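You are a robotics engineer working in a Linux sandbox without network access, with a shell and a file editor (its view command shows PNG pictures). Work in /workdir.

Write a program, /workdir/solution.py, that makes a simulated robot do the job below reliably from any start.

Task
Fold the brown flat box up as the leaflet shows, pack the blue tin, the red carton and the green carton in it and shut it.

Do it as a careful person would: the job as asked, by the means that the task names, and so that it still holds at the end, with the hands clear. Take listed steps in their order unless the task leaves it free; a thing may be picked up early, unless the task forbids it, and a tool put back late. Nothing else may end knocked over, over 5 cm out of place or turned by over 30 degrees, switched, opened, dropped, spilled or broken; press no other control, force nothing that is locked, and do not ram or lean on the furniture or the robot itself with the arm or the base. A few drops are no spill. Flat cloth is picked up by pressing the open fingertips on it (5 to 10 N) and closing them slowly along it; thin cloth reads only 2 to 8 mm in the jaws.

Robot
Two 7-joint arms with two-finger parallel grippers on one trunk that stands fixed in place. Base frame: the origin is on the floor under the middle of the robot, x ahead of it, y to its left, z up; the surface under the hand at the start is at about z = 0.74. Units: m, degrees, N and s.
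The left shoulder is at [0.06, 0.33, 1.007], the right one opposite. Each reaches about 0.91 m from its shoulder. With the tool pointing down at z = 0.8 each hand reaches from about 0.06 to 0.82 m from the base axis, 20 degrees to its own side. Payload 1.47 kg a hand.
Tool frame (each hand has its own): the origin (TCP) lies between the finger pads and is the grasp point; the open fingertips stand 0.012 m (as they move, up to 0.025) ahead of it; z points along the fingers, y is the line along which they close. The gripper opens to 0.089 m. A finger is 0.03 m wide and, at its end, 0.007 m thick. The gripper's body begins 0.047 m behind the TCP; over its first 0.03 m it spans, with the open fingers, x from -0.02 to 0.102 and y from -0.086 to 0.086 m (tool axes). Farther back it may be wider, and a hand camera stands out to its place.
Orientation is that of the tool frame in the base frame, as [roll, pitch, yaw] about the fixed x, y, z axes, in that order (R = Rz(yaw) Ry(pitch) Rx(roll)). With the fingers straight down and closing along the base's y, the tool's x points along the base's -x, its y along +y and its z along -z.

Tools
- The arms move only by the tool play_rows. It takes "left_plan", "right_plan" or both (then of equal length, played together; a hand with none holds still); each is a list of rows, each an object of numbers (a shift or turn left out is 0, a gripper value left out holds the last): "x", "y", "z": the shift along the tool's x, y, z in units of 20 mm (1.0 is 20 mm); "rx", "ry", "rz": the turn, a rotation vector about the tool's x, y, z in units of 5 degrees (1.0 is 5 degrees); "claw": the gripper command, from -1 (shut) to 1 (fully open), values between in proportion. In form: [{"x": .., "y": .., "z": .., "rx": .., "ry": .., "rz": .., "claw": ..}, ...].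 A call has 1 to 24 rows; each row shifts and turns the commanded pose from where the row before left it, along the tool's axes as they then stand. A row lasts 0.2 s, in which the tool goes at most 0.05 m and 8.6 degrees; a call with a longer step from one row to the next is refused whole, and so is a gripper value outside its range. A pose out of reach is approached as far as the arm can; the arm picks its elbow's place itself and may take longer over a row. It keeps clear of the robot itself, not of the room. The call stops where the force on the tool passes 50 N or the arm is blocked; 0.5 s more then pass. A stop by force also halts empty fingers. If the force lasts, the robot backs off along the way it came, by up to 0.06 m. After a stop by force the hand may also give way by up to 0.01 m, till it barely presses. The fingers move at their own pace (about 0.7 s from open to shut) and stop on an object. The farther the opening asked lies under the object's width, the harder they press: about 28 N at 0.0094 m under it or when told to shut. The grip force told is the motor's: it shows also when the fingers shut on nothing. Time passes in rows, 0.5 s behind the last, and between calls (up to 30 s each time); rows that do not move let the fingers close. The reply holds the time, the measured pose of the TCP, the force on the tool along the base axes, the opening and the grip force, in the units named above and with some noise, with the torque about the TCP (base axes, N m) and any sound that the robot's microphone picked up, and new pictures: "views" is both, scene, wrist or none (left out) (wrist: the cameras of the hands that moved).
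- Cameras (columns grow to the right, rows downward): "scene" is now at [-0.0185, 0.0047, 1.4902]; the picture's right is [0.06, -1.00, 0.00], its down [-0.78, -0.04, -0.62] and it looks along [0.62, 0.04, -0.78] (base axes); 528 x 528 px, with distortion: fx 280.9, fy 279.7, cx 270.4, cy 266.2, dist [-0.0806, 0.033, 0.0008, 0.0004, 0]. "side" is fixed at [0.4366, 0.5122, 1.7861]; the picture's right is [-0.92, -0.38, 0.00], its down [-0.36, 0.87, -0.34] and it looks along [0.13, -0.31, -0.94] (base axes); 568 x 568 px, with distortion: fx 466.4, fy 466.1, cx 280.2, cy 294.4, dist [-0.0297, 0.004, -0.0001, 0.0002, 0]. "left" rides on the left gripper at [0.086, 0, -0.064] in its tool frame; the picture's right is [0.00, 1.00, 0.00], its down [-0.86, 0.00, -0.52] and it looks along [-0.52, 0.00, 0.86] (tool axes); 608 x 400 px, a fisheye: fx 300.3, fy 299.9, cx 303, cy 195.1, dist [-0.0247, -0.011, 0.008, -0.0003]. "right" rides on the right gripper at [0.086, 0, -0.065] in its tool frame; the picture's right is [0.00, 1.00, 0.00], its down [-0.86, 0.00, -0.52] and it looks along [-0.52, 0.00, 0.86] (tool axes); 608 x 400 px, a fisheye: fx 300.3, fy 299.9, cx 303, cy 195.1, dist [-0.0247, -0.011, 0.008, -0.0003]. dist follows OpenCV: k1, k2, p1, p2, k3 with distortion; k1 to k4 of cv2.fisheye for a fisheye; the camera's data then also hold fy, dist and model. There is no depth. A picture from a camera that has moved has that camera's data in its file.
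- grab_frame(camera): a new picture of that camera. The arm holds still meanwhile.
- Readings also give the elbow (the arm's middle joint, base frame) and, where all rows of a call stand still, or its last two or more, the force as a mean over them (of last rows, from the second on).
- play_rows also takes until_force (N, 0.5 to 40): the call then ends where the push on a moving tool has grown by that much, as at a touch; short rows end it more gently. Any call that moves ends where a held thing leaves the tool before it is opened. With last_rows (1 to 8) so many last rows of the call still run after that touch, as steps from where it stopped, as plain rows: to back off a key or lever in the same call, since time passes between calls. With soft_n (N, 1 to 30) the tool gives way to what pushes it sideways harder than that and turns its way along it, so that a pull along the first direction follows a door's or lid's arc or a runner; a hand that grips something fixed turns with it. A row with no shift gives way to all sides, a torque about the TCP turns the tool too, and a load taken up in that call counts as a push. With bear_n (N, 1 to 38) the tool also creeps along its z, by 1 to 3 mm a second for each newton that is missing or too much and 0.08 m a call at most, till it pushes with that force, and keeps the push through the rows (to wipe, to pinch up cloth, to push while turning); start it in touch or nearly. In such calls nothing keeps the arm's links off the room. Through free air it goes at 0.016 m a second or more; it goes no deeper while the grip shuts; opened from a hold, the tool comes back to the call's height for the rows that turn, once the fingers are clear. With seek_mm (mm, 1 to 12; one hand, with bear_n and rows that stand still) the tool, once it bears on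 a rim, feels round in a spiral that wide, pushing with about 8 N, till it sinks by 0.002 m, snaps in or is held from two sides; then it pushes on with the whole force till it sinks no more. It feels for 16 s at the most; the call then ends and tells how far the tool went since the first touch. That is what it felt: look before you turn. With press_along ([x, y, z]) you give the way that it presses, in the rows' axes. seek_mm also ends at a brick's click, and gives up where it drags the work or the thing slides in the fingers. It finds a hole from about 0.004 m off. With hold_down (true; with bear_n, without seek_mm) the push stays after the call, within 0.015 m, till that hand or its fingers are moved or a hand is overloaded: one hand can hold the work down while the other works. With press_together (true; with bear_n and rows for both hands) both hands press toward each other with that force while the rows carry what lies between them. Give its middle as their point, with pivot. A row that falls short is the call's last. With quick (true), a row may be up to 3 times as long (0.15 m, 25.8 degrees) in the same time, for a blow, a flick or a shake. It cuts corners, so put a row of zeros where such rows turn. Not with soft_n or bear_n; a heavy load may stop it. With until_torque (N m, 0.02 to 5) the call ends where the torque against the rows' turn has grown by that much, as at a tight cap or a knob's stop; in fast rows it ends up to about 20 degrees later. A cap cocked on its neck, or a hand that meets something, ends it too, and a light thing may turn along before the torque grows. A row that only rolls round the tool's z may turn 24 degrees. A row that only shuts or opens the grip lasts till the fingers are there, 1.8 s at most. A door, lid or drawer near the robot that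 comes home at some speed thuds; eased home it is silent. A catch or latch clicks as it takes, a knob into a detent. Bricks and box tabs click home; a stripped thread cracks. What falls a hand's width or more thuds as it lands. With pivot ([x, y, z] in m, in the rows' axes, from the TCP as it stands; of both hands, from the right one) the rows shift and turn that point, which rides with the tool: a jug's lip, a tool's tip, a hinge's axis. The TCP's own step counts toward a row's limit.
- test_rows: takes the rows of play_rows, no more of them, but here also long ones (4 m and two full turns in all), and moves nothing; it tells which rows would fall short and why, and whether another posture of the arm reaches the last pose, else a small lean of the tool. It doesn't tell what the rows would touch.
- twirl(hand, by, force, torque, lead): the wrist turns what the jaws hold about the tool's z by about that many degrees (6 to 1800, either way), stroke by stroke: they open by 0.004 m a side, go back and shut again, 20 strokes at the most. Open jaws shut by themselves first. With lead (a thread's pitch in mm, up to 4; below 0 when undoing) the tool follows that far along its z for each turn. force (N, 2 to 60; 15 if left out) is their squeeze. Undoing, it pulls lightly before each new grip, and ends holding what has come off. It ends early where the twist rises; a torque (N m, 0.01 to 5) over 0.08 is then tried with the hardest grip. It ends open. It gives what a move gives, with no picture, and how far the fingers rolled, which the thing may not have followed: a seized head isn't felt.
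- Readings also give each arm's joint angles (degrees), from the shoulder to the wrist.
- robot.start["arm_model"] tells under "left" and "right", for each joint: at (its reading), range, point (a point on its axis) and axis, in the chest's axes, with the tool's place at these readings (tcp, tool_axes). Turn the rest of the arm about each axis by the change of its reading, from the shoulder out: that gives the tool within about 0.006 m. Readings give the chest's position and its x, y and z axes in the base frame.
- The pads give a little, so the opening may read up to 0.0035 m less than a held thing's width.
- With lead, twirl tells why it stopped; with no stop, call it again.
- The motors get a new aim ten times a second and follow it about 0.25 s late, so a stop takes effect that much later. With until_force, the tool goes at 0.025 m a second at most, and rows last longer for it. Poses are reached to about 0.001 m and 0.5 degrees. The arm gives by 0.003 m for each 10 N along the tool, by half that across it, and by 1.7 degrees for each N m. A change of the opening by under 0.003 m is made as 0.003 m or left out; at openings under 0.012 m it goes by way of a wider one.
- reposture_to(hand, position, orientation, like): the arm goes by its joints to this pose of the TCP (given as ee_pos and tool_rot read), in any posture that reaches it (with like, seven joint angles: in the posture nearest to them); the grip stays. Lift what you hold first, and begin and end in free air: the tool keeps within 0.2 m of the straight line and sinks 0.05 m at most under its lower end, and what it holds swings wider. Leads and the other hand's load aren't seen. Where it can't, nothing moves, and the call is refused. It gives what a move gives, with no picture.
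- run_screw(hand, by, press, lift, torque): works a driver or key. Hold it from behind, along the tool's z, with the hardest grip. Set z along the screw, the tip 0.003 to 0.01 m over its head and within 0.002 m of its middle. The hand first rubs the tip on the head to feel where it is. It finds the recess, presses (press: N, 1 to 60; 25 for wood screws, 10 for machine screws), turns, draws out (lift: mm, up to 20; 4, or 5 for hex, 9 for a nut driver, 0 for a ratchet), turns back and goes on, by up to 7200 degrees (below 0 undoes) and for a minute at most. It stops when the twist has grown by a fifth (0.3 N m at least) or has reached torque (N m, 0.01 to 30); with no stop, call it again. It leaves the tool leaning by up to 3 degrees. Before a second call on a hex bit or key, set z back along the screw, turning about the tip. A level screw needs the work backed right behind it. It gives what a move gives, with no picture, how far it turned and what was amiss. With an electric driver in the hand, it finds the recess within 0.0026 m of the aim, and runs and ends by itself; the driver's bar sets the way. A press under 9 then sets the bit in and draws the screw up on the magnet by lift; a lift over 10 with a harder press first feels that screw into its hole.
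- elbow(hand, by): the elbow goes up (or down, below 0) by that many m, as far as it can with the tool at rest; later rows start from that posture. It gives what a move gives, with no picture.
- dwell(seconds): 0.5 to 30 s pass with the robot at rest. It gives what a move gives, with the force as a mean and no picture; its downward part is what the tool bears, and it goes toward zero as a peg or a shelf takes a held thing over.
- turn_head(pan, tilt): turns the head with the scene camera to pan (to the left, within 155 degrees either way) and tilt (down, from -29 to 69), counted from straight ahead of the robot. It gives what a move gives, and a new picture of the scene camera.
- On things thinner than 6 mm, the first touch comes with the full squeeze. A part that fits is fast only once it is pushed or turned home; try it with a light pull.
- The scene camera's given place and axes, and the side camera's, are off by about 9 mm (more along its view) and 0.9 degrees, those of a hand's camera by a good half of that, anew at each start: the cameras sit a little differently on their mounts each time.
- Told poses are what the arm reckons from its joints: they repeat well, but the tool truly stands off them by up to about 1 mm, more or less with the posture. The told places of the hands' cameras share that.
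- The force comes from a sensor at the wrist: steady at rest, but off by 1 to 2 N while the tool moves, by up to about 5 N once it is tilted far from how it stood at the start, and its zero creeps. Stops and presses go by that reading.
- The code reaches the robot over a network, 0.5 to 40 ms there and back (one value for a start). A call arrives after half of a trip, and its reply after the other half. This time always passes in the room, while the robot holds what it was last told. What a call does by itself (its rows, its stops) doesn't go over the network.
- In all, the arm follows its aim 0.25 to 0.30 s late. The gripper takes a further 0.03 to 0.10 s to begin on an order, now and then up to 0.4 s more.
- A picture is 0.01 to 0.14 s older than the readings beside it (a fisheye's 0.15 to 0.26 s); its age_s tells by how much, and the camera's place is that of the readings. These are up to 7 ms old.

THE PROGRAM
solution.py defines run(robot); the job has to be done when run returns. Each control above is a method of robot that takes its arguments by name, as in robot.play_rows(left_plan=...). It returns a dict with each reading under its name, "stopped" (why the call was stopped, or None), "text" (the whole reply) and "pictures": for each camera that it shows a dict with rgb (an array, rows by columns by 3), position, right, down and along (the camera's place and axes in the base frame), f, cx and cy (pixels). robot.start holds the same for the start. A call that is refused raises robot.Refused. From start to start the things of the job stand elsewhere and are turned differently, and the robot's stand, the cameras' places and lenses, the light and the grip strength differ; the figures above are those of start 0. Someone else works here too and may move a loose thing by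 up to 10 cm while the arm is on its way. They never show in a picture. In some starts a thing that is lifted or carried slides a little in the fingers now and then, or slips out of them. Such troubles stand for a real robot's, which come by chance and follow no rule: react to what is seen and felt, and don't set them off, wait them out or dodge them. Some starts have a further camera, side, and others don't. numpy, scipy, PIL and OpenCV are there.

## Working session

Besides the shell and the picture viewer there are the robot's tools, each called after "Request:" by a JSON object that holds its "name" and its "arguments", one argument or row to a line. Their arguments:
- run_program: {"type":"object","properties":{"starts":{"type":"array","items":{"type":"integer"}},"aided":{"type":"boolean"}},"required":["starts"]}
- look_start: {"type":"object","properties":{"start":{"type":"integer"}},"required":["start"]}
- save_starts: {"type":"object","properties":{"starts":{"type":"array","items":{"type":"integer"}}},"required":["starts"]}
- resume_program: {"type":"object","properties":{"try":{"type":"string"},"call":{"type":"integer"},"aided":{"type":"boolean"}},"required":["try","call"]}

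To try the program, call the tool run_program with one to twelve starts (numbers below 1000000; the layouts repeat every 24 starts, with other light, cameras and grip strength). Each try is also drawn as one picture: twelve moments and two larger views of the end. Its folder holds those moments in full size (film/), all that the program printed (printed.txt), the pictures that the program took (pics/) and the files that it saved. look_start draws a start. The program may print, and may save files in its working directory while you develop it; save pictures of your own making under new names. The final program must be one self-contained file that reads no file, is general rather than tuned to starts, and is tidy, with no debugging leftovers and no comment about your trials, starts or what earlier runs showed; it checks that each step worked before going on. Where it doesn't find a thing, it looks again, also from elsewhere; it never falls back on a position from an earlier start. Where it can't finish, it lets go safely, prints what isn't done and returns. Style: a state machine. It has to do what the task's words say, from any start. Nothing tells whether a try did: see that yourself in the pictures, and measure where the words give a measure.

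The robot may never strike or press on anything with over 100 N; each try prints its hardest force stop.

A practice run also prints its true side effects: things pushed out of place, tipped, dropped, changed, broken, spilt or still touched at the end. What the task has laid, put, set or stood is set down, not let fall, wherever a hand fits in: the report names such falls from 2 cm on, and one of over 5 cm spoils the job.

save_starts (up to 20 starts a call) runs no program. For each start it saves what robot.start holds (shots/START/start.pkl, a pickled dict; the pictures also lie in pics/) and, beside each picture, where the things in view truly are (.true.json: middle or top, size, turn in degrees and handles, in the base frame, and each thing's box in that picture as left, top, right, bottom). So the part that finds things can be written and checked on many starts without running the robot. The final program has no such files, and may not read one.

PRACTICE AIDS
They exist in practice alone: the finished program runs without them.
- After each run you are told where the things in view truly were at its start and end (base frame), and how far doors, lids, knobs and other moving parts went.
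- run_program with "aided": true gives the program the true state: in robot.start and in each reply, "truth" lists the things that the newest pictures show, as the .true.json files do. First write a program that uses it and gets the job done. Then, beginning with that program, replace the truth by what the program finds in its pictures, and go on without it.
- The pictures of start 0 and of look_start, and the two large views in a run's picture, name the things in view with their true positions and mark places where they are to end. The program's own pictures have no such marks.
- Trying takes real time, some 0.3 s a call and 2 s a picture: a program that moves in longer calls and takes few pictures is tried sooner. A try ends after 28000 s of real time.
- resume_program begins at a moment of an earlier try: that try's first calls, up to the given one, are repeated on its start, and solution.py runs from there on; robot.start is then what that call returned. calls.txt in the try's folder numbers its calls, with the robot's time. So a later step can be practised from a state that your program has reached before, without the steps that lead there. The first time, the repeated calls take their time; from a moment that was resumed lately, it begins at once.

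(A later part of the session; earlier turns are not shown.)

```bash
cd /workdir && cat src/f_job.py
```

```text
# ----------------------------------------------------------------- the job

PLACE = {"x": 6, "y": 6, "yaw": 2}                # how far a box may be from where it was left
PINNED = {"x": 1, "y": 1, "yaw": 0.5}             # and one that has been held down meanwhile
SIDES = {"near side": 4, "far side": 4}
LID = {"back wall": 4, "lid": 4}
CARRYING = 94         # the height of the TCP at which goods clear the walls

# How the floor is held down: the fingertip's spot, the hand's attitude, its force and its drag.
FROM_AFAR = (25, -20), pointing(-50, 34, 40), 30, -6 * X
FROM_THE_FRONT = (-25, -25), pointing(-85, 20, 230), 30, 6 * X
FROM_BEHIND = (0, 52), pointing(-20, 33, 90), 26, -2 * Y
IN_THE_TRAY = (0, 0), pointing(-85, 18, 250), 30, 2 * Y


class Job:
    """The steps of the job. Each can be begun again once both hands have been taken clear."""

    def __init__(self, robot):
        self.body = Body(robot)
        self.left, self.right = self.body.hands
        self.sight = Sight()
        self.box = self.room = None
        self.attempt = 0
        self.source = None            # where the right hand took what it carries

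    # .... moving and looking in the box's frame

    def at(self, point, attitude, spot=(0, 0, TIP)):
        return standing(self.box) @ place(point, attitude, spot)

    def top(self):
        return folded(self.box, RIM_PANEL, RIM)[:, 2].max() - TABLE

    def go(self, hand, pose, opening=None):
        """Takes a hand over the top of the box to a pose."""
        hand.travel(pose, self.top() + 55, opening)

    def spared(self, hand, camera, point):
        """The camera's heading nearest to this one that doesn't wind the wrist up to its stop."""
        wrist = hand.split(self.at(point, pointing(camera)))[2]
        return camera + np.clip(wrist, -162, 162) - wrist

    def look(self, hand, point, camera, doubts=PLACE, opening=None):
        """Measures the box with a hand's camera. Gives the view."""
        self.go(hand, self.at(point, pointing(self.spared(hand, camera, point))), opening)
        views = self.body.views(hand.side)
        box = self.sight.locate(views, self.box, doubts)
        hits, share = self.sight.support(views, box)
        check(hits > 25 and share > 0.27, "the box is not seen where it was")
        moved = np.hypot(box["x"] - self.box["x"], box["y"] - self.box["y"])
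        self.box = box
        check(moved < 12, "the box has been moved")
        return views[0]

    def need(self, name, least, most=120):
        check(least <= self.box[name] <= most, f"the {name} stands at {self.box[name]:.0f} degrees")

    def hold(self, hand, spot, attitude, force, drag):
        """Pins the box to the table with a fingertip on its floor."""
        if not hand.pressing:
            self.go(hand, self.at((*spot, CARD + 12), attitude), opening=0)
            check(hand.feel(self.at((*spot, CARD - 7), attitude), 3), "no floor under the finger")
            hand.press(force, standing(self.box)[:3, :3] @ drag)

    def across(self, outward, hinge, along, attitude):
        """A finger's poses before a panel, by its reach beyond the hinge and its height."""
        def at(reach, z, aside=0):
            point = level(outward) * (hinge + reach) + level(outward + 90) * (along + aside) + z * Z
            return self.at(point, attitude, foremost(attitude, -level(outward)))
        return at

    def pry(self, hand, at, length, force, angle):
        """Lifts a panel off the table by the friction of a fingertip pressed on its edge."""
        self.go(hand, at(length + 8, 12), opening=0)
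        away = (at(1, 0) - at(0, 0))[:3, 3]
        free, reach, low = hand.force, length + 8, -2
        hand.move([at(reach, 4), at(reach, low)], step=2)
        for push in range(6):
            missing, bearing = force - (hand.force - free) @ away, hand.force[2] - free[2]
            if missing < 1.5:
                break
            reach -= min(0.65 * missing, 6) + 5 * (push == 0)
            low += min(0.4 * (bearing - 2), 3) if bearing > 0.7 else -0.5 - hand.height
            hand.move([at(reach, low)], step=2)
        check(missing < 0.3 * force, "the panel's edge is not felt")
        off = (hand.pose - at(length - 0.4, 0))[:3] @ (0, 0, TIP, 1) @ away
        hand.move([at(reach * cos(a), low + (length + 3 * reach) / 4 * sin(a))
                   for a in np.linspace(0, angle, 21)[1:]])
        hand.move([at(length + 8, hand.height)], step=max(8, length / 8))
        self.box["x"], self.box["y"], _ = standing(self.box)[:3, 3] + off * away

    def push_up(self, hand, at, length):
        """Pushes a panel whose edge is off the table upright."""
        outside = length + max(8, length / 10)
        hand.travel(at(outside, 16), 0, opening=0)
        hand.move([at(outside, 4)], step=4)
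        hand.move([at((0.98 * length - 1) * cos(a) + 1.5 * sin(a), max(0.85 * length * sin(a) - 5, 4))
                   for a in range(5, 91, 5)], step=25)

    # .... the steps

    def stand_back(self):
        """Both arms to a known posture, clear of the head camera's view."""
        spots = {hand: np.array([330, 345 * hand.outward, TABLE + 380]) for hand in self.body.hands}
        with suppress(Trouble):
            self.body.together({hand: shift(spot) @ pointing(60 * hand.outward)
                                for hand, spot in spots.items()}, OPEN)
        for hand, spot in spots.items():
            self.body.call("reposture_to", hand=hand.side, position=(spot / 1000).tolist(),
                           orientation=[180, 0, 60 * hand.outward], like=[0, -45, 0, 130, 0, 90, 60])
            hand.aim = hand.pose

    def survey(self):
        """Pictures of the box from four sides."""
        over = shift(np.clip(self.box["x"], 400, 540), np.clip(self.box["y"], 100, 220),
                     TABLE + max(0, self.top() - 130))
        views = []
        for poses in ((((0, 170, 200), 60), ((-20, -130, 200), -60)),
                      (((60, 110, 180), -30), ((-150, -120, 180), 160))):
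            self.body.together({hand: over @ place(point, pointing(camera))
                                for hand, (point, camera) in zip(self.body.hands, poses)})
            views += self.body.views("left", "right")
        return views

    def find_blank(self):
        self.stand_back()
        self.body.call("turn_head", pan=(10, -10, 30)[self.attempt % 3], tilt=58)
        views = self.body.views("scene")
        self.sight = Sight()
        flat = dict(dict.fromkeys(PANELS, 0.0), x=500, y=150, yaw=0)
        self.box = self.sight.search(views[0], flat, range(-180, 180, 3), 650)
        views += self.survey()
        self.box = self.sight.calibrate(views, self.box)
        check(min(self.sight.support([view], self.box)[1] for view in views) > 0.4,
              "the flat box is not found")
        self.room = Room(self.sight, views[0], self.box,
                         {hand.side: hand.shoulder for hand in self.body.hands})

    def fold_side(self, s):
        holder, hand = self.body.hands[::-s]
        name = f"{SIDE[s]} side"
        along, aside = (20, 15) if s == NEAR else (-25, 80)
        self.hold(holder, *(FROM_AFAR if s == NEAR else FROM_THE_FRONT))
        self.look(hand, (s * 160, -30, 65), 180, {**PLACE, name: 1})
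        camera = self.spared(hand, self.spared(hand, 180, (s * 150, s * along, 0)),
                             (s * 85, s * (along + aside), 0))
        at = self.across(90 - 90 * s, HINGE_X, along, pointing(camera))

        def over(a):
            return at(38 * cos(a) + 1.5 * sin(a), 1.5 + 38 * sin(a) - 1.5 * cos(a), aside)

        if self.box[name] < 18:
            self.pry(hand, at, WALL, 16, 55)
        self.push_up(hand, at, WALL)
        hand.move([at(1.5, 36, aside)] + [over(a) for a in (100, 110, 120, 130, 139)], step=15)
        self.body.wait(6)
        pushing = hand.force
        hand.move([over(a) for a in (120, 105, 90)] + [at(24, 38, aside)])
        check(np.linalg.norm(pushing - hand.force) > 1.5, f"the {name} was not felt")
        self.box[name] = 78

    def slide(self, needs):
        """Takes the box by its near side and slides it to where there is the room that it needs."""
        hand, site = self.right, self.room.site(self.box, needs)
        leftmost = max(self.box, site, key=lambda box: box["y"])
        self.go(self.left, standing(leftmost) @ place((60, 220, 130), pointing(30)))
        leaning = shift(-20 * cos(self.box["near side"]), 0, 0)
        grip = place((-HINGE_X, -15, 20), pointing(90))
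        self.go(hand, standing(self.box) @ leaning @ grip, opening=45)
        hand.grip(0)
        check(1 < hand.opening < 6, "the near side is not between the fingers")
        self.box["x"], self.box["y"], _ = (standing(self.box) @ leaning)[:3, 3]
        hand.move([standing({name: self.box[name] + part * (site[name] - self.box[name])
                             for name in site}) @ grip for part in (0.25, 0.5, 0.75, 1)], 15, 4)
        self.box.update(site)
        hand.grip(40)

    def fold_ear(self, s, e):
        name = f"{SIDE[s]} {END[e]} ear"
        if e == BACK:
            hand = self.left
            most, camera, lean = (168, 90, 15) if s == FAR else (160, 0, 38)
            self.hold(self.right, *FROM_THE_FRONT)
        else:
            hand, most, camera, lean = self.right, 145, -90, 15
            if not self.left.pressing:
                self.look(hand, (0, -150, 130), camera, PLACE | SIDES)
                self.hold(self.left, *FROM_BEHIND)
        attitude = turn(Y, 5 * s) @ pointing(self.spared(hand, camera, (s * 104, e * 150, 0)), lean, 90 * e)

        def at(a, back=0):
            along, normal = np.array([[-s * sin(a), e * cos(a), 0], [s * cos(a), e * sin(a), 0]])
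            point = (s * 104, e * EAR_Y, 20) + 38 * along + (1.5 + back) * normal
            return self.at(point, attitude, foremost(attitude, -normal) * np.array([1, 1.7, 1]) - 5 * Z)

        self.go(hand, at(0, 18), opening=0)
        free = hand.weigh()
        hand.move([at(0), at(20)], step=15)
        check(np.linalg.norm(hand.weigh() - free) > 0.4, f"the {name} is not felt")
        hand.move([at(a) for a in (*range(30, most - 9, 15), most - 7, most)])
        self.body.wait(5)
        hand.move([at(a) for a in (135, 120, 105, 90, 70)])
        self.box.update({name: 93 if e == BACK else 81, f"{SIDE[s]} side": 74})

    def raise_front(self):
        hand = self.right
        self.hold(self.left, *FROM_BEHIND)
        at = self.across(-90, HINGE_Y, 0, pointing(self.spared(hand, -90, (0, INNER_END, 0))))
        if self.box["front wall"] < 8:
            self.pry(hand, at, 102, 11, 42)
        self.push_up(hand, at, 102)
        hand.move([at(40, 82), at(95, 90)], step=15)
        self.box["front wall"] = 40
        self.look(hand, (0, -170, 150), -45, {**PINNED, **SIDES, "front wall": 15}, 50)
        self.need("front wall", 25, 60)

    def bend_inner_wall(self):
        """Breaks the crease of the inner wall, which the rolling alone wouldn't bend."""
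        hand, rest = self.right, self.box["front wall"]
        self.hold(self.left, *FROM_BEHIND)

        def at(front, bend, back=0):
            inner = min(0.87 * bend, 100)
            folds = {"front wall": front, "wall top": bend - inner, "inner wall": inner}
            return (standing(self.box) @ folding("inner wall", folds)
                    @ place((-30, -156 - back, CARD / 2), aligned(X, Y)))

        begun = self.box["inner wall"] + self.box["wall top"]
        if begun < 50:
            self.go(hand, at(rest, begun, 40), opening=50)
            hand.move([at(rest, begun)], step=15)
            hand.grip(0)
            check(1 < hand.opening < 6, "the inner wall is not between the fingers")
            hand.move([at(rest * (1 - bend / 118), bend) for bend in np.linspace(begun, 120, 13)[1:]])
            self.body.wait(5)
            hand.move([at(0.8 * (120 - bend), bend) for bend in range(112, 63, -8)])
            hand.grip(30)
            hand.move([at(44, 64, 45)], step=15)
            self.box.update({"front wall": 38, "inner wall": 66})

    def roll_over(self):
        """Takes the front wall and its inner wall between the fingers and closes them up."""
        hand = self.right
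        self.hold(self.left, *FROM_BEHIND)

        def jaws(outer, inner):
            span = np.subtract(inner, outer)
            opening = np.linalg.norm(span)
            spot = (0, opening / 2, tip_ahead(opening))
            return self.at((55, *outer), pointing(0, heading(span), -90), spot), opening

        def ease(goal, opening=None):
            coax(hand.move, [goal], step=5, spin=5, openings=[opening])

        self.go(hand, jaws((-148, 33), (-104, 109))[0], opening=88)
        hand.move([jaws((-125, 20), (-81, 96))[0]], step=10)
        hand.move([jaws((-82, 27), (-38, 103))[0]], step=6)
        path, openings = zip(*[jaws((-82, 27), inner)
                               for inner in np.linspace((-38, 103), (-49, 78), 8)[1:]])
        with suppress(LostHold):
            hand.move(path, step=2, spin=3, openings=openings)
        for tips in (((-82, 22), (-50, 58)), ((-82, 20), (-54, 40)),
                     ((-82.5, 20), (-60, 28)), ((-83, 19), (-67, 20))):
            goal, opening = jaws(*tips)
            ease(shift(0, 0, -4) @ goal)
            ease(hand.aim, opening)
        self.box.update({"front wall": 90, "wall top": 55, "inner wall": 122})
        coax(self.left.release)
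        for tips, opening in ((((-83, 17), (-70, 17)), 18), (((-83, 8), (-73, 8)), 13)):
            ease(jaws(*tips)[0])
            ease(hand.aim, 0)
            thickness = hand.opening
            ease(hand.aim, opening)
        check(7 < thickness < 13, "the front wall is not doubled between the fingers")
        self.latch(ease)

    def latch(self, ease):
        """One hand presses the rolled wall down while the other eases its tabs into their slots."""
        ridge = pointing(90, 25, 90)
        clicks = self.body.clicks
        coax(self.go, self.left, self.at((-55, -76, 66), ridge))
        coax(self.left.move, [self.at((-55, -76, 56), ridge)], step=5)
        coax(self.left.press, 28)
        for opening in (14, 12, 16, 14):
            if self.body.clicks < clicks + 2:
                ease(self.right.aim, 0)
                ease(self.right.aim, opening)
        check(self.body.clicks >= clicks + 2, "the tabs have not clicked home")
        ease(self.right.aim, 30)
        self.left.release()
        self.box.update({"wall top": 81, "inner wall": 98, "near side": 89, "far side": 89,
                         "near front ear": 90, "far front ear": 90})

    def hold_tray(self):
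        if not self.right.pressing:
            self.look(self.left, (0, 230, self.top() + 60), 90)
            self.hold(self.right, *IN_THE_TRAY)

    def on_lid(self, back, lid, point, attitude, spot=(0, 0, TIP)):
        """A pose at a point of the flat lid, with the back wall and the lid at some angles."""
        folds = {"back wall": back, "lid": lid}
        return standing(self.box) @ folding("lid", folds) @ place(point, attitude, spot)

    def steer_lid(self, most, rest):
        """Takes the flap by its free edge, and by it brings the back wall, the lid and the flap
        to some angles for a while. Lets go at the angles to which they spring back."""
        hand, names = self.left, ("back wall", "lid", "flap")

        def at(back, lid, flap, off=0):
            along = Y * cos(flap) + Z * sin(flap)
            point = (30, FLAP_Y, CARD / 2) + (16 + off) * along
            return self.on_lid(back, lid, point, aligned(X, -along))

        begun = [self.box[name] for name in names]
        self.hold_tray()
        self.go(hand, at(*begun, 45), opening=70)
        hand.move([at(*begun)], step=15)
        hand.grip(0)
        hand.move([at(*folds) for folds in np.linspace(begun, most, 21)[1:]])
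        check(1 < hand.opening < 6, "the flap is not between the fingers")
        self.body.wait(5)
        hand.move([at(*folds) for folds in np.linspace(most, rest, 11)[1:]])
        hand.grip(30)
        hand.move([at(*rest, 60)], step=15)
        self.box.update(zip(names, rest))

    def see_lid(self):
        self.look(self.left, (-40, 200, self.top() + 60), 160, {**PINNED, "back wall": 3, "lid": 12}, 60)

    def raise_back(self):
        """Gets the lid's end off the table, then lifts the back wall upright by it."""
        hand, length = self.left, FLAP_END - LID_Y
        at = self.across(90, LID_Y, 0, pointing(90))
        self.hold_tray()
        if self.box["back wall"] + self.box["lid"] < 15:
            self.pry(hand, at, length, 7, 55)
        if self.box["back wall"] + self.box["lid"] < 30:
            self.push_up(hand, at, length)
            hand.move([at(70, 150), at(170, 160)], step=25)
            self.box["lid"] = 32
            self.see_lid()
            self.need("lid", 24, 60)
        self.steer_lid((95, 17, 0), (40, 28, 0))
        self.see_lid()
        self.need("lid", 3, 40)

    def bend_wing(self, s):
        hand, name = self.left, f"{SIDE[s]} wing"
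        rest, lid, begun = self.box["back wall"], self.box["lid"], max(self.box[name], 0)

        def at(a, off=0):
            late = np.clip((a - 70) / 55, 0, 1)
            tilt, wing = 6 + 29 * late, s * X * cos(a) + Z * sin(a)
            point = (s * WING_X, LID_Y + 122 - 8 * late + off, CARD / 2) + (27 + 5 * late) * wing
            back = np.interp(a, (begun, begun + 60), (rest, max(rest, 72 - lid)))
            return self.on_lid(back, lid, point, aligned(
                s * (wing * cos(tilt) - Y * sin(tilt)), -Y * cos(tilt) - wing * sin(tilt)))

        if begun < 55:
            self.hold_tray()
            self.go(hand, at(begun, 50), opening=60)
            hand.move([at(begun)], step=15)
            hand.grip(0)
            hand.move([at(a) for a in np.r_[np.arange(begun + 7, 71, 7), 75:131:5]])
            check(1 < hand.opening < 6, f"the {name} is not between the fingers")
            self.body.wait(2)
            hand.move([at(a) for a in range(123, 70, -7)])
            hand.grip(30)
            hand.move([at(74, 60)], step=15)
            self.box[name] = 72

    def bend_flap(self):
        """The lid sinks while the flap is folded, so that the hand stays upright."""
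        if self.box["flap"] < 60:
            self.steer_lid((1, 9, 122), (4, 21, 70))

    def flatten_wing(self, s):
        """Presses a wing down on the lid, so that it springs back no farther than upright."""
        hand, name, attitude = self.left, f"{SIDE[s]} wing", pointing(90)

        def at(a, raised, radius, out=0):
            folds = {panel: raised * self.box[panel] for panel in ("back wall", "lid")}
            x, z = WING_X + out + radius * cos(a) + 1.5 * sin(a), 1.5 + radius * sin(a) - 1.5 * cos(a)
            point = carry(folding("lid", folds), (s * x, LID_Y + 85, z))
            return self.at(point, attitude, foremost(attitude, -s * X))

        self.hold_tray()
        self.go(hand, at(70, 1, 20, 20), opening=0)
        free = hand.force
        hand.move([at(90, 1, 22), at(105, 0.7, 26), at(120, 0.3, 29), at(135, 0, 31),
                   at(148, 0, 31, -2), at(160, 0, 31, -3)], step=8)
        self.body.wait(5)
        pushing = hand.force
        hand.move([at(135, 0, 31), at(110, 0, 31), at(90, 0.5, 31), at(78, 0.5, 31, 8)], step=15)
        check(np.linalg.norm(pushing - free) > 1.8, f"the {name} is not felt")
        self.box.update({name: 88, "back wall": 3, "lid": 5})

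    def raise_lid(self):
        """Stands the lid up again, which the folding of the wings has laid back."""
        self.steer_lid((56, 14, 70), (11, 15, 68))
        self.see_lid()
        self.need("lid", 5, 40)

    def seek(self, name):
        """Finds one of the goods, and leaves the right hand over it. Gives its middle and heading."""
        hand, found = self.right, self.room.goods[name]
        for _ in range(4):
            if found:
                hand.travel(place((*found[0], TABLE + 90), lengthwise(found[1])), 115, GOODS[name][0][1] + 16)
                seen = self.sight.find_goods(self.body.views("right")[0], name, found[0], 180)
                if seen and np.linalg.norm(seen[0] - found[0]) < 25:
                    self.room.goods[name] = seen
                    return seen
                found = seen
            else:
                hand.travel(place((330, -345, TABLE + 300), pointing(-60)), 115)
                for view in self.body.views("scene", "right"):
                    found = found or self.sight.find_goods(view, name, (450, -50), 400)
            self.room.goods[name] = found
        raise Trouble(f"the {name} is not found")

    def drag_clear(self, name):
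        """Drags one of the goods by its top, away from what keeps the fingers from its sides."""
        hand, (middle, yaw) = self.right, self.room.goods[name]
        rim = folded(self.box, RIM_PANEL, RIM)
        others = [found[0] for other, found in self.room.goods.items() if found and other != name]

        def room(way):
            spot = middle + way[:2]
            return min(*np.linalg.norm(rim[rim[:, 2] > TABLE + 30, :2] - spot, axis=1),
                       *[np.linalg.norm(other - spot) - 25 for other in others])

        way = max(35 * level(yaw + 90), 35 * level(yaw - 90), key=room)
        hand.travel(place((*middle, TABLE + 75), lengthwise(yaw)), 115, opening=0)
        check(hand.feel(place((*middle, TABLE + 12), lengthwise(yaw)), 2), f"the {name} is not felt")
        self.body.play({hand: hand.rows([hand.aim] * 3 + [shift(way) @ hand.aim], 4)}, bear_n=4)
        hand.aim = hand.pose

    def pick(self, name):
        hand, (_, width, height) = self.right, GOODS[name][0]
        tips = (0, 0, tip_ahead(width))
        for _ in range(3):
            middle, yaw = self.seek(name)
            hand.move([place((*middle, TABLE + 70), lengthwise(yaw), tips)], step=25)
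            hand.feel(place((*middle, TABLE - 2), lengthwise(yaw), tips), 2)
            if hand.height < 11:
                break
            self.drag_clear(name)
        else:
            raise Trouble(f"the fingers don't go down beside the {name}")
        hand.move([place((*middle, TABLE + hand.height + height - 11), lengthwise(yaw), tips)], step=10)
        hand.grip(width - 7)
        check(abs(hand.opening - width) < 4, f"the {name} is not between the fingers")
        self.source = hand.aim

    def set_down(self, pose, slack):
        """Lowers what the right hand carries till it stands, at most some way over a pose."""
        hand = self.right
        hand.travel(shift(0, 0, 55) @ pose, CARRYING)
        check(hand.holds, "what was carried has slipped out")
        hand.feel(shift(0, 0, -8) @ pose, 2)
        check(hand.pose[2, 3] < pose[2, 3] + slack, "something is in the way")
        hand.grip(hand.opening + 7)
        self.source = None
        hand.move([shift(0, 0, 90) @ pose], step=25)

    def watch_tray(self):
        """The left hand looks where the tray is, from over the lid."""
        self.look(self.left, (30, 225, self.top() + 55), 45, PLACE | LID, OPEN)

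    def packed(self, name):
        found, spot = self.room.goods[name], carry(standing(self.box), (*GOODS[name][1], 0))[:2]
        return (found and np.linalg.norm(found[0] - spot) < 8
                and abs(wrap(2 * (found[1] - self.box["yaw"]))) < 14)

    def pack(self, *names):
        """Sees to it that these goods lie in their places in the tray."""
        for name in names:
            if not self.packed(name):
                (_, width, height), spot = GOODS[name]
                self.pick(name)
                self.watch_tray()
                self.set_down(self.at((*spot, CARD + height - 11), pointing(0), (0, 0, tip_ahead(width))), 14)
        view = self.look(self.right, (0, 0, 160), 0, PLACE | LID)
        for name in names:
            self.room.goods[name] = self.sight.find_goods(view, name, standing(self.box)[:2, 3], 150)
        for name in names:
            check(self.packed(name), f"the {name} is out of its place")

    def shut(self):
        """The left hand pushes the lid over. A finger of the right one guides the flap in."""
        left, right = self.body.hands

        def guide(y, z, lean):
            return self.at((0, y, z), pointing(-90, lean, -90), (-FINGER, 0, TIP))

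        def behind(y, z, lean=38):
            return self.at((0, y, z), pointing(90, lean, 90), (-FINGER, 0, TIP))

        def closing(a):
            """The finger slides away from the hinge, so that its drag holds the back wall up."""
            along, normal = Z * cos(a) - Y * sin(a), Y * cos(a) + Z * sin(a)
            point = (0, HINGE_Y, WALL + 1.5) + np.interp(a, (10, 40, 90), (8, 30, 95)) * along
            attitude = pointing(90, 25, 90)
            return self.at(point - 1.5 * normal, attitude, foremost(attitude, -normal))

        right.travel(guide(-77, 90, 35), 115, opening=0)
        self.watch_tray()
        right.move([guide(-69, 64, 35)])
        check(right.feel(guide(-69, 48, 35), 3), "no front wall under the finger")
        right.move([shift(0, 0, -4) @ right.aim])
        self.go(left, behind(315, 36), opening=0)
        free = left.force
        left.move([behind(*point) for point in ((250, 36), (235, 70), (205, 105), (175, 130))], 20)
        left.move([behind(143, 85), behind(120, 52), behind(108, 50), behind(98, 54, 32), closing(10)], 10)
        check(np.linalg.norm(left.weigh(5) - free) > 1.5, "the back wall is not felt")
        left.move([closing(a) for a in range(15, 41, 5)])
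        for a in (48, 56, 64):
            check(not left.feel(closing(a), 12, step=5), "the lid's wings don't go in")
        right.move([shift(0, 0, 3) @ right.aim, guide(-69, 58, 8)], step=5, spin=5)
        for a in (72, 80):
            check(not left.feel(closing(a), 12, step=5), "the flap doesn't go in")
        right.move([guide(-109, 83, 8)], step=10)
        left.move([closing(a) for a in (85, 90, 93)], step=4)
        self.body.wait(8)
        left.move([shift(0, 0, 20) @ left.aim], step=5)
        self.box.update({"back wall": 88, "lid": 89, "flap": 90})
        right.travel(self.at((-40, -220, 130), pointing(-60)), 115)
        self.look(left, (-60, 40, 150), 160, {**PLACE, "back wall": 3, "lid": 8})
        check(self.box["back wall"] + self.box["lid"] > 170, "the lid stands open")

    # .... after trouble

    def let_go(self):
        """Puts back what is carried, lets go of the card and draws both hands out."""
        for hand in self.body.hands:
            hand.aim = hand.pose
        if self.source is not None and self.right.holds:
            coax(self.set_down, self.source, np.inf)
        self.source = None
        for hand in sorted(self.body.hands, key=lambda hand: hand.pressing):
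            with suppress(Trouble):
                if 1 < hand.opening < 55:
                    hand.grip(60)
            with suppress(Trouble):
                hand.move([hand.aim @ shift(0, 0, -np.clip(170 - hand.height, 0, 60))], step=15)
                hand.move([shift(0, 0, max(170 - hand.height, 0)) @ hand.aim], step=25)

    def find_again(self, panels):
        """Looks anew for the box and the folds of some panels, from afar and from close by."""
        self.stand_back()
        self.box = self.sight.search(self.body.views("scene")[0], self.box,
                                     self.box["yaw"] + np.arange(-39, 40, 3), 150)
        views = self.survey()
        self.stand_back()
        self.box = self.sight.locate(views, self.box, dict(ROUGH, **dict.fromkeys(panels, 40)))
        check(self.sight.support(views, self.box)[1] > 0.3, "the box is not found")
```

Request:
{"name": "run_program", "arguments": {
  "starts": [16,4,2,6],
  "aided": true
}}

```text
start 16: the program ran to its end; ended at 764 s after 382 calls; force stops 0; side effects: parcel lid is still touched; picture: runs/044_start16/film.png
truly, at the start (base frame, m): brown flat box middle [0.449, 0.211, 0.741], turned 0.0 degrees; blue tin middle [0.43, -0.228, 0.755], turned -11.0 degrees; brown flat box inside top [0.449, 0.213, 0.743], turned 0.0 degrees; red carton middle [0.449, -0.146, 0.756], turned -16.0 degrees; green carton middle [0.467, -0.07, 0.755], turned -16.0 degrees; goods board middle [0.448, -0.152, 0.743], turned -13.0 degrees; brown flat box left side middle [0.323, 0.211, 0.741], turned to 0.0 degrees (shut 90.0, open 0.0); brown flat box front wall middle [0.449, 0.105, 0.741], turned to -0.0 degrees (shut 90.0, open 0.0); brown flat box back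 wall middle [0.449, 0.317, 0.741], turned to -0.0 degrees (shut 90.0, open 0.0); brown flat box wall top middle [0.449, 0.078, 0.741], turned to -0.0 degrees (shut 90.0, open 0.0); brown flat box left front ear middle [0.323, 0.104, 0.741], turned to -0.0 degrees (shut 90.0, open 0.0); brown flat box left back ear middle [0.324, 0.316, 0.741], turned to 0.0 degrees (shut 90.0, open 0.0); brown flat box inner wall middle [0.449, 0.051, 0.741], turned to 0.0 degrees (shut 90.0, open 0.0); brown flat box right side middle [0.575, 0.211, 0.741], turned to 0.0 degrees (shut 90.0, open 0.0); brown flat box right front ear middle [0.574, 0.103, 0.741], turned to -0.0 degrees (shut 90.0, open 0.0); brown flat box right back ear middle [0.574, 0.316, 0.741], turned to 0.0 degrees (shut 90.0, open 0.0)
truly, at the end (base frame, m): brown flat box middle [0.464, 0.147, 0.741], turned 4.0 degrees; blue tin middle [0.467, 0.184, 0.752], turned 4.0 degrees; brown flat box inside top [0.464, 0.148, 0.743], turned 4.0 degrees; red carton middle [0.432, 0.111, 0.753], turned 4.0 degrees; green carton middle [0.52, 0.119, 0.752], turned 5.0 degrees; brown flat box lid flap middle [0.459, 0.229, 0.94], turned to 71.9 degrees (shut 90.0, open 0.0); brown flat box lid middle [0.457, 0.251, 0.858], turned to 35.8 degrees (shut 90.0, open 0.0); brown flat box left lid wing middle [0.363, 0.227, 0.86], turned to 92.9 degrees (shut 90.0, open 0.0); brown flat box right lid wing middle [0.555, 0.239, 0.86], turned to 90.1 degrees (shut 90.0, open 0.0); brown flat box wall top middle [0.469, 0.068, 0.79], turned to 81.5 degrees (shut 90.0, open 0.0); brown flat box front wall middle [0.469, 0.065, 0.766], turned to 89.5 degrees (shut 90.0, open 0.0); brown flat box inner wall middle [0.469,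 0.072, 0.767], turned to 97.5 degrees (shut 90.0, open 0.0); brown flat box back wall middle [0.458, 0.241, 0.762], turned to 56.6 degrees (shut 90.0, open 0.0); brown flat box right front ear middle [0.541, 0.073, 0.766], turned to 89.6 degrees (shut 90.0, open 0.0); brown flat box left front ear middle [0.396, 0.064, 0.766], turned to 89.6 degrees (shut 90.0, open 0.0); brown flat box right back ear middle [0.534, 0.23, 0.766], turned to 89.5 degrees (shut 90.0, open 0.0)
truly, parts that move: brown flat box left side turns from 90 (shut) to 0 (open) degrees: 0 at the start, 0 to 134.5 on the way, 89.1 at the end; brown flat box front wall turns from 90 (shut) to 0 (open) degrees: -0 at the start, -0 to 90.6 on the way, 89.5 at the end; brown flat box back wall turns from 90 (shut) to 0 (open) degrees: -0 at the start, -0.7 to 90.6 on the way, 56.6 at the end; brown flat box wall top turns from 90 (shut) to 0 (open) degrees: -0 at the start, -0 to 82.2 on the way, 81.5 at the end; brown flat box left front ear turns from 90 (shut) to 0 (open) degrees: -0 at the start, -0.6 to 139.6 on the way, 89.6 at the end; brown flat box left back ear turns from 90 (shut) to 0 (open) degrees: 0 at the start, -0.6 to 159.6 on the way, 89.5 at the end; brown flat box inner wall turns from 90 (shut) to 0 (open) degrees: 0 at the start, -0.6 to 123.5 on the way, 97.5 at the end; brown flat box right side turns from 90 (shut) to 0 (open) degrees: 0 at the start, 0 to 134.7 on the way, 88.8 at the end
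Trouble in 'shut the lid': the flap doesn't go in
Trouble in 'shut the lid': the flap doesn't go in
Trouble in 'shut the lid': the back wall is not felt

start 4: the program ran to its end; ended at 782 s after 383 calls; force stops 0; side effects: parcel lid is still touched; picture: runs/044_start4/film.png
truly, at the start (base frame, m): brown flat box middle [0.396, 0.151, 0.741], turned 17.0 degrees; blue tin middle [0.239, -0.181, 0.755], turned -89.0 degrees; brown flat box inside top [0.395, 0.153, 0.743], turned 17.0 degrees; red carton middle [0.323, -0.182, 0.756], turned -94.0 degrees; green carton middle [0.401, -0.183, 0.755], turned -94.0 degrees; brown flat box front wall middle [0.427, 0.05, 0.741], turned to -0.0 degrees (shut 90.0, open 0.0); brown flat box right side middle [0.516, 0.189, 0.741], turned to 0.0 degrees (shut 90.0, open 0.0); brown flat box wall top middle [0.436, 0.024, 0.741], turned to -0.0 degrees (shut 90.0, open 0.0); brown flat box right front ear middle [0.548, 0.086, 0.741], turned to -0.0 degrees (shut 90.0, open 0.0); goods board middle [0.317, -0.182, 0.743], turned -91.0 degrees; brown flat box inner wall middle [0.444, -0.001, 0.741], turned to 0.0 degrees (shut 90.0, open 0.0); brown flat box back wall middle [0.364, 0.252, 0.741], turned to -0.0 degrees (shut 90.0, open 0.0); brown flat box right back ear middle [0.484, 0.289, 0.741], turned to 0.0 degrees (shut 90.0, open 0.0); brown flat box left side middle [0.276, 0.114, 0.741], turned to 0.0 degrees (shut 90.0, open 0.0); brown flat box left front ear middle [0.308, 0.011, 0.741], turned to -0.0 degrees (shut 90.0, open 0.0); box leaflet middle [0.709, 0.263, 0.873], turned -71.0 degrees
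truly, at the end (base frame, m): brown flat box middle [0.411, 0.018, 0.741], turned 0.0 degrees; blue tin middle [0.413, 0.051, 0.752], turned 180.0 degrees; brown flat box inside top [0.411, 0.02, 0.743], turned 0.0 degrees; red carton middle [0.377, -0.013, 0.753], turned 180.0 degrees; green carton middle [0.467, -0.017, 0.752], turned 180.0 degrees; brown flat box lid flap middle [0.411, 0.028, 0.921], turned to 72.3 degrees (shut 90.0, open 0.0); brown flat box lid middle [0.411, 0.081, 0.855], turned to 46.3 degrees (shut 90.0, open 0.0); brown flat box left lid wing middle [0.315, 0.064, 0.85], turned to 93.6 degrees (shut 90.0, open 0.0); brown flat box right lid wing middle [0.508, 0.063, 0.85], turned to 89.7 degrees (shut 90.0, open 0.0); brown flat box wall top middle [0.41, -0.061, 0.79], turned to 81.5 degrees (shut 90.0, open 0.0); brown flat box inner wall middle [0.41, -0.057, 0.767], turned to 97.5 degrees (shut 90.0, open 0.0); brown flat box front wall middle [0.41, -0.064, 0.766], turned to 89.5 degrees (shut 90.0, open 0.0); brown flat box back wall middle [0.411, 0.108, 0.764], turned to 70.2 degrees (shut 90.0, open 0.0); brown flat box left front ear middle [0.337, -0.06, 0.766], turned to 89.6 degrees (shut 90.0, open 0.0); brown flat box left back ear middle [0.336, 0.097, 0.766], turned to 89.3 degrees (shut 90.0, open 0.0); brown flat box right back ear middle [0.486, 0.096, 0.766], turned to 89.1 degrees (shut 90.0, open 0.0)
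truly, parts that move: brown flat box front wall turns from 90 (shut) to 0 (open) degrees: -0 at the start, -0.1 to 90.6 on the way, 89.5 at the end; brown flat box right side turns from 90 (shut) to 0 (open) degrees: 0 at the start, 0 to 135.1 on the way, 88.8 at the end; brown flat box wall top turns from 90 (shut) to 0 (open) degrees: -0 at the start, -0 to 82.3 on the way, 81.5 at the end; brown flat box right front ear turns from 90 (shut) to 0 (open) degrees: -0 at the start, -1.6 to 139.8 on the way, 89.6 at the end; brown flat box inner wall turns from 90 (shut) to 0 (open) degrees: 0 at the start, -4 to 122.8 on the way, 97.5 at the end; brown flat box back wall turns from 90 (shut) to 0 (open) degrees: -0 at the start, -0.6 to 90.7 on the way, 70.2 at the end; brown flat box right back ear turns from 90 (shut) to 0 (open) degrees: 0 at the start, -1.6 to 161 on the way, 89.1 at the end; brown flat box left side turns from 90 (shut) to 0 (open) degrees: 0 at the start, 0 to 134.4 on the way, 89.2 at the end
Trouble in 'shut the lid': the flap doesn't go in
Trouble in 'shut the lid': the back wall is not felt
Trouble in 'shut the lid': the flap doesn't go in

start 2: the program ran to its end; ended at 785 s after 388 calls; force stops 0; side effects: parcel lid is still touched; picture: runs/044_start2/film.png
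truly, at the start (base frame, m): brown flat box middle [0.583, 0.199, 0.741], turned 29.0 degrees; blue tin middle [0.584, -0.07, 0.755], turned -163.0 degrees; brown flat box inside top [0.582, 0.201, 0.743], turned 29.0 degrees; red carton middle [0.605, -0.151, 0.756], turned -168.0 degrees; green carton middle [0.625, -0.227, 0.755], turned -168.0 degrees; brown flat box left back ear middle [0.422, 0.231, 0.741], turned to 0.0 degrees (shut 90.0, open 0.0); brown flat box back wall middle [0.532, 0.292, 0.741], turned to -0.0 degrees (shut 90.0, open 0.0); brown flat box left lid wing middle [0.381, 0.327, 0.741], turned to 0.0 degrees (shut 90.0, open 0.0); brown flat box lid middle [0.484, 0.38, 0.741], turned to -0.0 degrees (shut 90.0, open 0.0); brown flat box left side middle [0.473, 0.139, 0.741], turned to 0.0 degrees (shut 90.0, open 0.0); brown flat box right back ear middle [0.642, 0.352, 0.741], turned to 0.0 degrees (shut 90.0, open 0.0); goods board middle [0.604, -0.146, 0.743], turned -165.0 degrees; brown flat box lid flap middle [0.437, 0.464, 0.741], turned to 0.0 degrees (shut 90.0, open 0.0); brown flat box right lid wing middle [0.583, 0.438, 0.741], turned to 0.0 degrees (shut 90.0, open 0.0); brown flat box left front ear middle [0.524, 0.045, 0.741], turned to -0.0 degrees (shut 90.0, open 0.0); brown flat box right side middle [0.693, 0.26, 0.741], turned to 0.0 degrees (shut 90.0, open 0.0)
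truly, at the end (base frame, m): brown flat box middle [0.563, 0.053, 0.741], turned 2.0 degrees; blue tin middle [0.564, 0.088, 0.752], turned -176.0 degrees; brown flat box inside top [0.563, 0.054, 0.743], turned 2.0 degrees; red carton middle [0.53, 0.02, 0.753], turned -178.0 degrees; green carton middle [0.619, 0.022, 0.752], turned -178.0 degrees; brown flat box lid flap middle [0.563, 0.063, 0.92], turned to 73.0 degrees (shut 90.0, open 0.0); brown flat box lid middle [0.561, 0.116, 0.855], turned to 46.3 degrees (shut 90.0, open 0.0); brown flat box left lid wing middle [0.465, 0.095, 0.85], turned to 93.4 degrees (shut 90.0, open 0.0); brown flat box right lid wing middle [0.658, 0.102, 0.85], turned to 90.5 degrees (shut 90.0, open 0.0); brown flat box wall top middle [0.566, -0.026, 0.79], turned to 80.8 degrees (shut 90.0, open 0.0); brown flat box inner wall middle [0.566, -0.022, 0.767], turned to 98.2 degrees (shut 90.0, open 0.0); brown flat box front wall middle [0.566, -0.029, 0.766], turned to 89.5 degrees (shut 90.0, open 0.0); brown flat box back wall middle [0.559, 0.142, 0.764], turned to 70.1 degrees (shut 90.0, open 0.0); brown flat box right back ear middle [0.635, 0.134, 0.766], turned to 90.4 degrees (shut 90.0, open 0.0); brown flat box left back ear middle [0.485, 0.127, 0.766], turned to 91.0 degrees (shut 90.0, open 0.0); brown flat box left front ear middle [0.494, -0.029, 0.766], turned to 89.6 degrees (shut 90.0, open 0.0)
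truly, parts that move: brown flat box left back ear turns from 90 (shut) to 0 (open) degrees: 0 at the start, 0 to 156.4 on the way, 91 at the end; brown flat box back wall turns from 90 (shut) to 0 (open) degrees: -0 at the start, -0.5 to 90.7 on the way, 70.1 at the end; brown flat box left lid wing turns from 90 (shut) to 0 (open) degrees: 0 at the start, -0.6 to 160.1 on the way, 93.4 at the end; brown flat box lid turns from 90 (shut) to 0 (open) degrees: -0 at the start, -0.3 to 78.2 on the way, 46.3 at the end; brown flat box left side turns from 90 (shut) to 0 (open) degrees: 0 at the start, 0 to 133 on the way, 89.4 at the end; brown flat box right back ear turns from 90 (shut) to 0 (open) degrees: 0 at the start, -0.1 to 161.3 on the way, 90.4 at the end; brown flat box lid flap turns from 90 (shut) to 0 (open) degrees: 0 at the start, -9.3 to 120.9 on the way, 73 at the end; brown flat box right lid wing turns from 90 (shut) to 0 (open) degrees: 0 at the start, 0 to 155.1 on the way, 90.5 at the end
Trouble in 'shut the lid': the flap doesn't go in
Trouble in 'shut the lid': the flap doesn't go in
Trouble in 'shut the lid': the flap doesn't go in

start 6: the program ran to its end; ended at 660 s after 327 calls; force stops 0; side effects: blue tin was let fall 2 cm into its place; picture: runs/044_start6/film.png
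truly, at the start (base frame, m): brown flat box middle [0.378, 0.166, 0.741], turned -34.0 degrees; blue tin middle [0.255, -0.134, 0.755], turned -89.0 degrees; brown flat box inside top [0.379, 0.168, 0.743], turned -34.0 degrees; red carton middle [0.339, -0.135, 0.756], turned -94.0 degrees; green carton middle [0.417, -0.135, 0.755], turned -94.0 degrees; goods board middle [0.333, -0.135, 0.743], turned -91.0 degrees; brown flat box back wall middle [0.437, 0.254, 0.741], turned to -0.0 degrees (shut 90.0, open 0.0); brown flat box right side middle [0.483, 0.096, 0.741], turned to 0.0 degrees (shut 90.0, open 0.0); brown flat box right back ear middle [0.541, 0.184, 0.741], turned to 0.0 degrees (shut 90.0, open 0.0); brown flat box right front ear middle [0.423, 0.007, 0.741], turned to -0.0 degrees (shut 90.0, open 0.0); yellow towel middle [0.609, -0.218, 0.741], its own corners [[0.742, -0.355, 0.742], [0.746, -0.094, 0.741], [0.483, -0.087, 0.741], [0.48, -0.348, 0.741]], 100% lying open; brown flat box front wall middle [0.319, 0.078, 0.741], turned to -0.0 degrees (shut 90.0, open 0.0); brown flat box wall top middle [0.304, 0.056, 0.741], turned to -0.0 degrees (shut 90.0, open 0.0); thumb nut middle [0.495, -0.392, 0.748], turned 90.0 degrees; brown flat box left side middle [0.274, 0.236, 0.741], turned to 0.0 degrees (shut 90.0, open 0.0); brown flat box lid middle [0.493, 0.338, 0.741], turned to 0.0 degrees (shut 90.0, open 0.0)
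truly, at the end (base frame, m): brown flat box middle [0.437, 0.099, 0.741], turned -3.0 degrees; blue tin middle [0.334, -0.016, 0.783], turned -137.0 degrees; brown flat box inside top [0.437, 0.101, 0.743], turned -3.0 degrees; red carton middle [0.34, -0.135, 0.756], turned -94.0 degrees; green carton middle [0.417, -0.135, 0.755], turned -94.0 degrees; brown flat box lid flap middle [0.449, 0.372, 0.823], turned to 65.3 degrees (shut 90.0, open 0.0); brown flat box left lid wing middle [0.35, 0.3, 0.794], turned to 95.3 degrees (shut 90.0, open 0.0); thumb nut middle [0.495, -0.392, 0.748], turned 90.0 degrees; brown flat box lid middle [0.446, 0.3, 0.776], turned to 14.6 degrees (shut 90.0, open 0.0); bearing cap middle [0.515, -0.439, 0.746], turned -90.0 degrees; goods board middle [0.333, -0.134, 0.743], turned -91.0 degrees; thumb nut middle [0.553, -0.392, 0.748], turned 90.0 degrees; double bearing middle [0.515, -0.487, 0.75], turned -90.0 degrees; brown flat box left back ear middle [0.365, 0.18, 0.766], turned to 91.7 degrees (shut 90.0, open 0.0); brown flat box right lid wing middle [0.542, 0.291, 0.794], turned to 90.6 degrees (shut 90.0, open 0.0); lower bearing middle [0.515, -0.535, 0.752], turned -90.0 degrees
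truly, parts that move: brown flat box back wall turns from 90 (shut) to 0 (open) degrees: -0 at the start, -0.9 to 89.3 on the way, 7 at the end; brown flat box right side turns from 90 (shut) to 0 (open) degrees: 0 at the start, 0 to 134.6 on the way, 88.8 at the end; brown flat box right back ear turns from 90 (shut) to 0 (open) degrees: 0 at the start, -0.8 to 162.8 on the way, 94.1 at the end; brown flat box right front ear turns from 90 (shut) to 0 (open) degrees: -0 at the start, -0.8 to 140.9 on the way, 89.6 at the end; brown flat box front wall turns from 90 (shut) to 0 (open) degrees: -0 at the start, -0 to 90.7 on the way, 89.5 at the end; brown flat box wall top turns from 90 (shut) to 0 (open) degrees: -0 at the start, -0 to 82.2 on the way, 81.7 at the end; brown flat box left side turns from 90 (shut) to 0 (open) degrees: 0 at the start, 0 to 134.1 on the way, 89.2 at the end; brown flat box lid turns from 90 (shut) to 0 (open) degrees: 0 at the start, -0.3 to 79.3 on the way, 14.6 at the end
Trouble in 'pack the blue tin': stopped in row 11 (right hand): the held thing left the tool; the commanded pose is now the measured one
Trouble in 'pack the blue tin': the blue tin is not found
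Trouble in 'pack the blue tin': the blue tin is not found
```

```bash
cd /workdir && ./LL 044_start4 22 | cut -c1-230 | head -90
```

```text
## /workdir/runs/044_start4
== 22 shut the lid call 288 try 0 real 1703
289 move/travel t611 R[0.5 -89. 81.8] F[1.4 -0.4 0.9] | box[ 0.4 0.6 -0.2]
290 move/travel t612 L[30. 224.7 169.9] F[-0.5 0.1 0. ] w88.8 |
LOOK 24 147/0.47 x 404>405.2(+0.5) y 58>54.5(-3.9) yaw 1>0.7(+0.4) BW 11>9.2(+1.8) LID 9>8.9(-5.9)
293 move/shut t614 R[0. -81.1 55.3] F[1.2 -0.9 0.5] | box[-0.5 3.9 -0.4]
294 feel/shut t616 R[-0.1 -81.7 47.7] F[1.1 -0.7 1.3] TOUCH |
295 move/shut t617 R[-0. -81.3 47.5] F[-1.7 -3.6 11.1] |
296 move/travel t620 L[-0.1 326.2 27. ] F[-0.2 -0.4 -0.4] r[0.2 -81.3 47.4] F[-1.4 -3.2 10.6] |
297 move/shut t623 L[-0.1 187.1 121. ] F[-0.1 0.6 0. ] r[0.3 -81.1 47.3] F[-1.2 -2.7 10.4] | BW=36 LID=28
298 move/shut t627 L[0.4 94.3 50.3] F[-0.5 6.7 1. ] r[0.7 -81.5 47.2] F[-0.7 -3.5 9.7] | BW=91 LID=38
299 wait/weigh t632 l[0.6 94. 50.4] F[-0.4 6.4 0.7] r[0.8 -81.6 47.2] F[-0.6 -3.8 9.9] |
300 move/shut t634 L[0.5 75.5 65.8] F[-0.2 3. 0.9] r[0.9 -81.7 47.1] F[-0.5 -3.8 9.6] | LID=47
301 feel/shut t635 L[-0.2 61.9 70.2] F[-0.3 1.9 0.6] r[0.9 -81.7 47.1] F[-0.5 -3.5 9.5] | LID=55
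302 feel/shut t637 L[0.1 44.7 74.2] F[-0.4 1.9 0.9] r[0.9 -81.7 47.1] F[-0.4 -3.5 9.6] | LID=61
303 feel/shut t638 L[0.6 26.6 75.5] F[-0.2 3.1 2.1] r[0.9 -81.8 47.1] F[-0.3 -3.9 9.4] | LID=67
304 move/shut t640 l[1.5 26.4 76.8] F[-0.9 3.5 5.5] R[0.4 -84.7 55.6] F[1.1 -3. -0.8] | LID=66 FL=91
305 feel/shut t641 L[1.5 8.7 74.8] F[-0.2 4.9 5.9] r[0. -84.6 55.7] F[0.5 -3.6 -1.2] | LID=69 FL=117 box[ 0.7 -11.2 -0.7]
306 feel/shut t643 L[2.7 5.9 75. ] F[0.7 0.9 4.2] r[1.2 -87.8 54.6] F[1.3 -2.5 -0.4] TOUCH | BW=89 LID=71 FL=115 box[ 1.7 -14.2 -0.7]
!! Trouble in 'shut the lid': the flap doesn't go in
LOOK 25 345/0.50 x 408>407.5(+0.5) y 36>39.6(-0.6) yaw -0>0.3(+0.3) BW 9>46.7(+2.9) LID 9>31.3(-0.6)
== 22 shut the lid call 328 try 1 real 1858
329 move/travel t685 R[0.2 -89.4 81.4] F[1.1 -0.8 0.8] | box[-0.3 0.8 -0.1]
330 move/travel t687 L[29.1 223.4 275.1] F[-0.2 0.2 0.1] w88.8 |
LOOK 26 167/0.58 x 408>408.4(+1.2) y 40>40.1(-0.3) yaw 0>0.1(-0.1) BW 47>43.8(+0.1) LID 31>31.9(-0.0)
333 move/shut t689 R[1.3 -81.5 55.2] F[1.2 -0.9 1. ] |
334 feel/shut t691 R[0.8 -82. 50. ] F[1.4 -1.5 1.1] TOUCH |
335 move/shut t691 R[0.9 -81.6 50. ] F[-1.8 -2.5 9.5] |
336 move/travel t695 L[-0.8 327.4 26.7] F[0.1 0.4 0.1] r[1.2 -81.8 49.9] F[-1.6 -3.1 9.4] |
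337 move/shut t698 L[-0.1 186.6 120.8] F[0.1 0.1 -0.2] r[1.3 -81.8 49.8] F[-1.2 -2.5 8.7] |
338 move/shut t702 L[-0.3 91.9 51.1] F[0.1 1.6 0.1] r[1.4 -81.9 50.1] F[-0.9 -2.6 8.5] | BW=90 LID=34
339 wait/weigh t708 l[-0.3 92.1 51.3] F[-0.2 1.5 0.3] r[1.5 -81.8 50.1] F[-0.6 -2.7 8.4] |
!! Trouble in 'shut the lid': the back wall is not felt
LOOK 27 464/0.61 x 409>407.6(+0.1) y 36>39.7(-1.0) yaw 0>0.4(+0.4) BW 44>46.9(-1.5) LID 32>34.0(+1.5)
== 22 shut the lid call 361 try 2 real 1968
362 move/travel t744 R[-2.1 -88.1 82.3] F[1.3 -0.8 0.7] | box[-0. 1.1 -0.3]
363 move/travel t746 L[30.1 224.6 274.7] F[-0.2 0. 0.1] w88.8 |
LOOK 28 127/0.47 x 408>408.1(+0.4) y 40>38.9(-2.0) yaw 0>0.2(+0.2) BW 47>46.3(-2.3) LID 34>34.6(+2.1)
366 move/shut t748 R[-1.4 -79.5 56.5] F[1.2 -1. 0.2] |
367 feel/shut t750 R[-2.2 -80.2 50.5] F[1.3 -1. 1.2] TOUCH |
368 move/shut t750 R[-2.1 -80. 50.4] F[-1.7 -2.9 9.4] |
369 move/travel t754 L[-0.6 327.3 27.4] F[-0.1 0.4 0. ] r[-1.9 -80.1 50.3] F[-1.6 -2.9 9.6] |
370 move/shut t757 L[-0.4 186.8 121.3] F[-0.1 0.1 0. ] r[-1.8 -80. 50.3] F[-1.7 -3.1 9.4] |
371 move/shut t761 L[-0.6 92.7 51.4] F[-0.1 2.9 0.3] r[-1.7 -80.1 50.2] F[-1.1 -2.8 8.9] | BW=90 LID=35
372 wait/weigh t766 l[-0.6 92.3 51.6] F[0. 2. 0.7] r[-1.6 -80.1 50.2] F[-1. -2.8 8.8] |
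373 move/shut t768 L[-0.5 74.8 66.4] F[-0.3 1.6 0.6] r[-1.6 -80.2 49.9] F[-0.8 -2.9 8.4] | LID=46
374 feel/shut t769 L[-0.7 62. 70.6] F[-0.2 1.5 0.5] r[-1.6 -80.3 49.8] F[-0.9 -2.9 8.4] | LID=53
375 feel/shut t771 L[-0.6 45.3 74.3] F[-0.1 1.4 0.7] r[-1.5 -80.3 49.8] F[-0.9 -3. 8.4] | LID=60
376 feel/shut t772 L[0.2 27.1 76.1] F[-1.2 3.3 3.4] r[-1.5 -80.3 49.8] F[-0. -2.7 7.8] | LID=66
377 move/shut t774 l[0.8 26.8 76.9] F[-0.5 3.1 4.6] R[-0.4 -84.3 54.6] F[0.5 -3. -0.7] | FL=93
378 feel/shut t776 L[0.9 9.3 76.5] F[-0.2 5.2 6. ] r[0.2 -84.4 55.2] F[0.9 -3.5 -1.1] | FL=119 box[ 0.8 -13.9 -0.2]
379 feel/shut t777 L[2.6 2.8 76.8] F[-0.9 3. 4.6] r[1. -88.7 54.1] F[1.3 -4.4 0.2] TOUCH | BW=87 LID=70 box[ 2.5 -21.6 -0.6]
!! Trouble in 'shut the lid': the flap doesn't go in
END {'NS': 89, 'FS': 89, 'NFE': 90, 'FFE': 90, 'FBE': 89, 'FW': 90, 'WT': 82, 'IW': 98, 'BW': 70, 'NBE': 89, 'LID': 46, 'NW': 94, 'FWG': 90, 'FL': 72} real 2075
```

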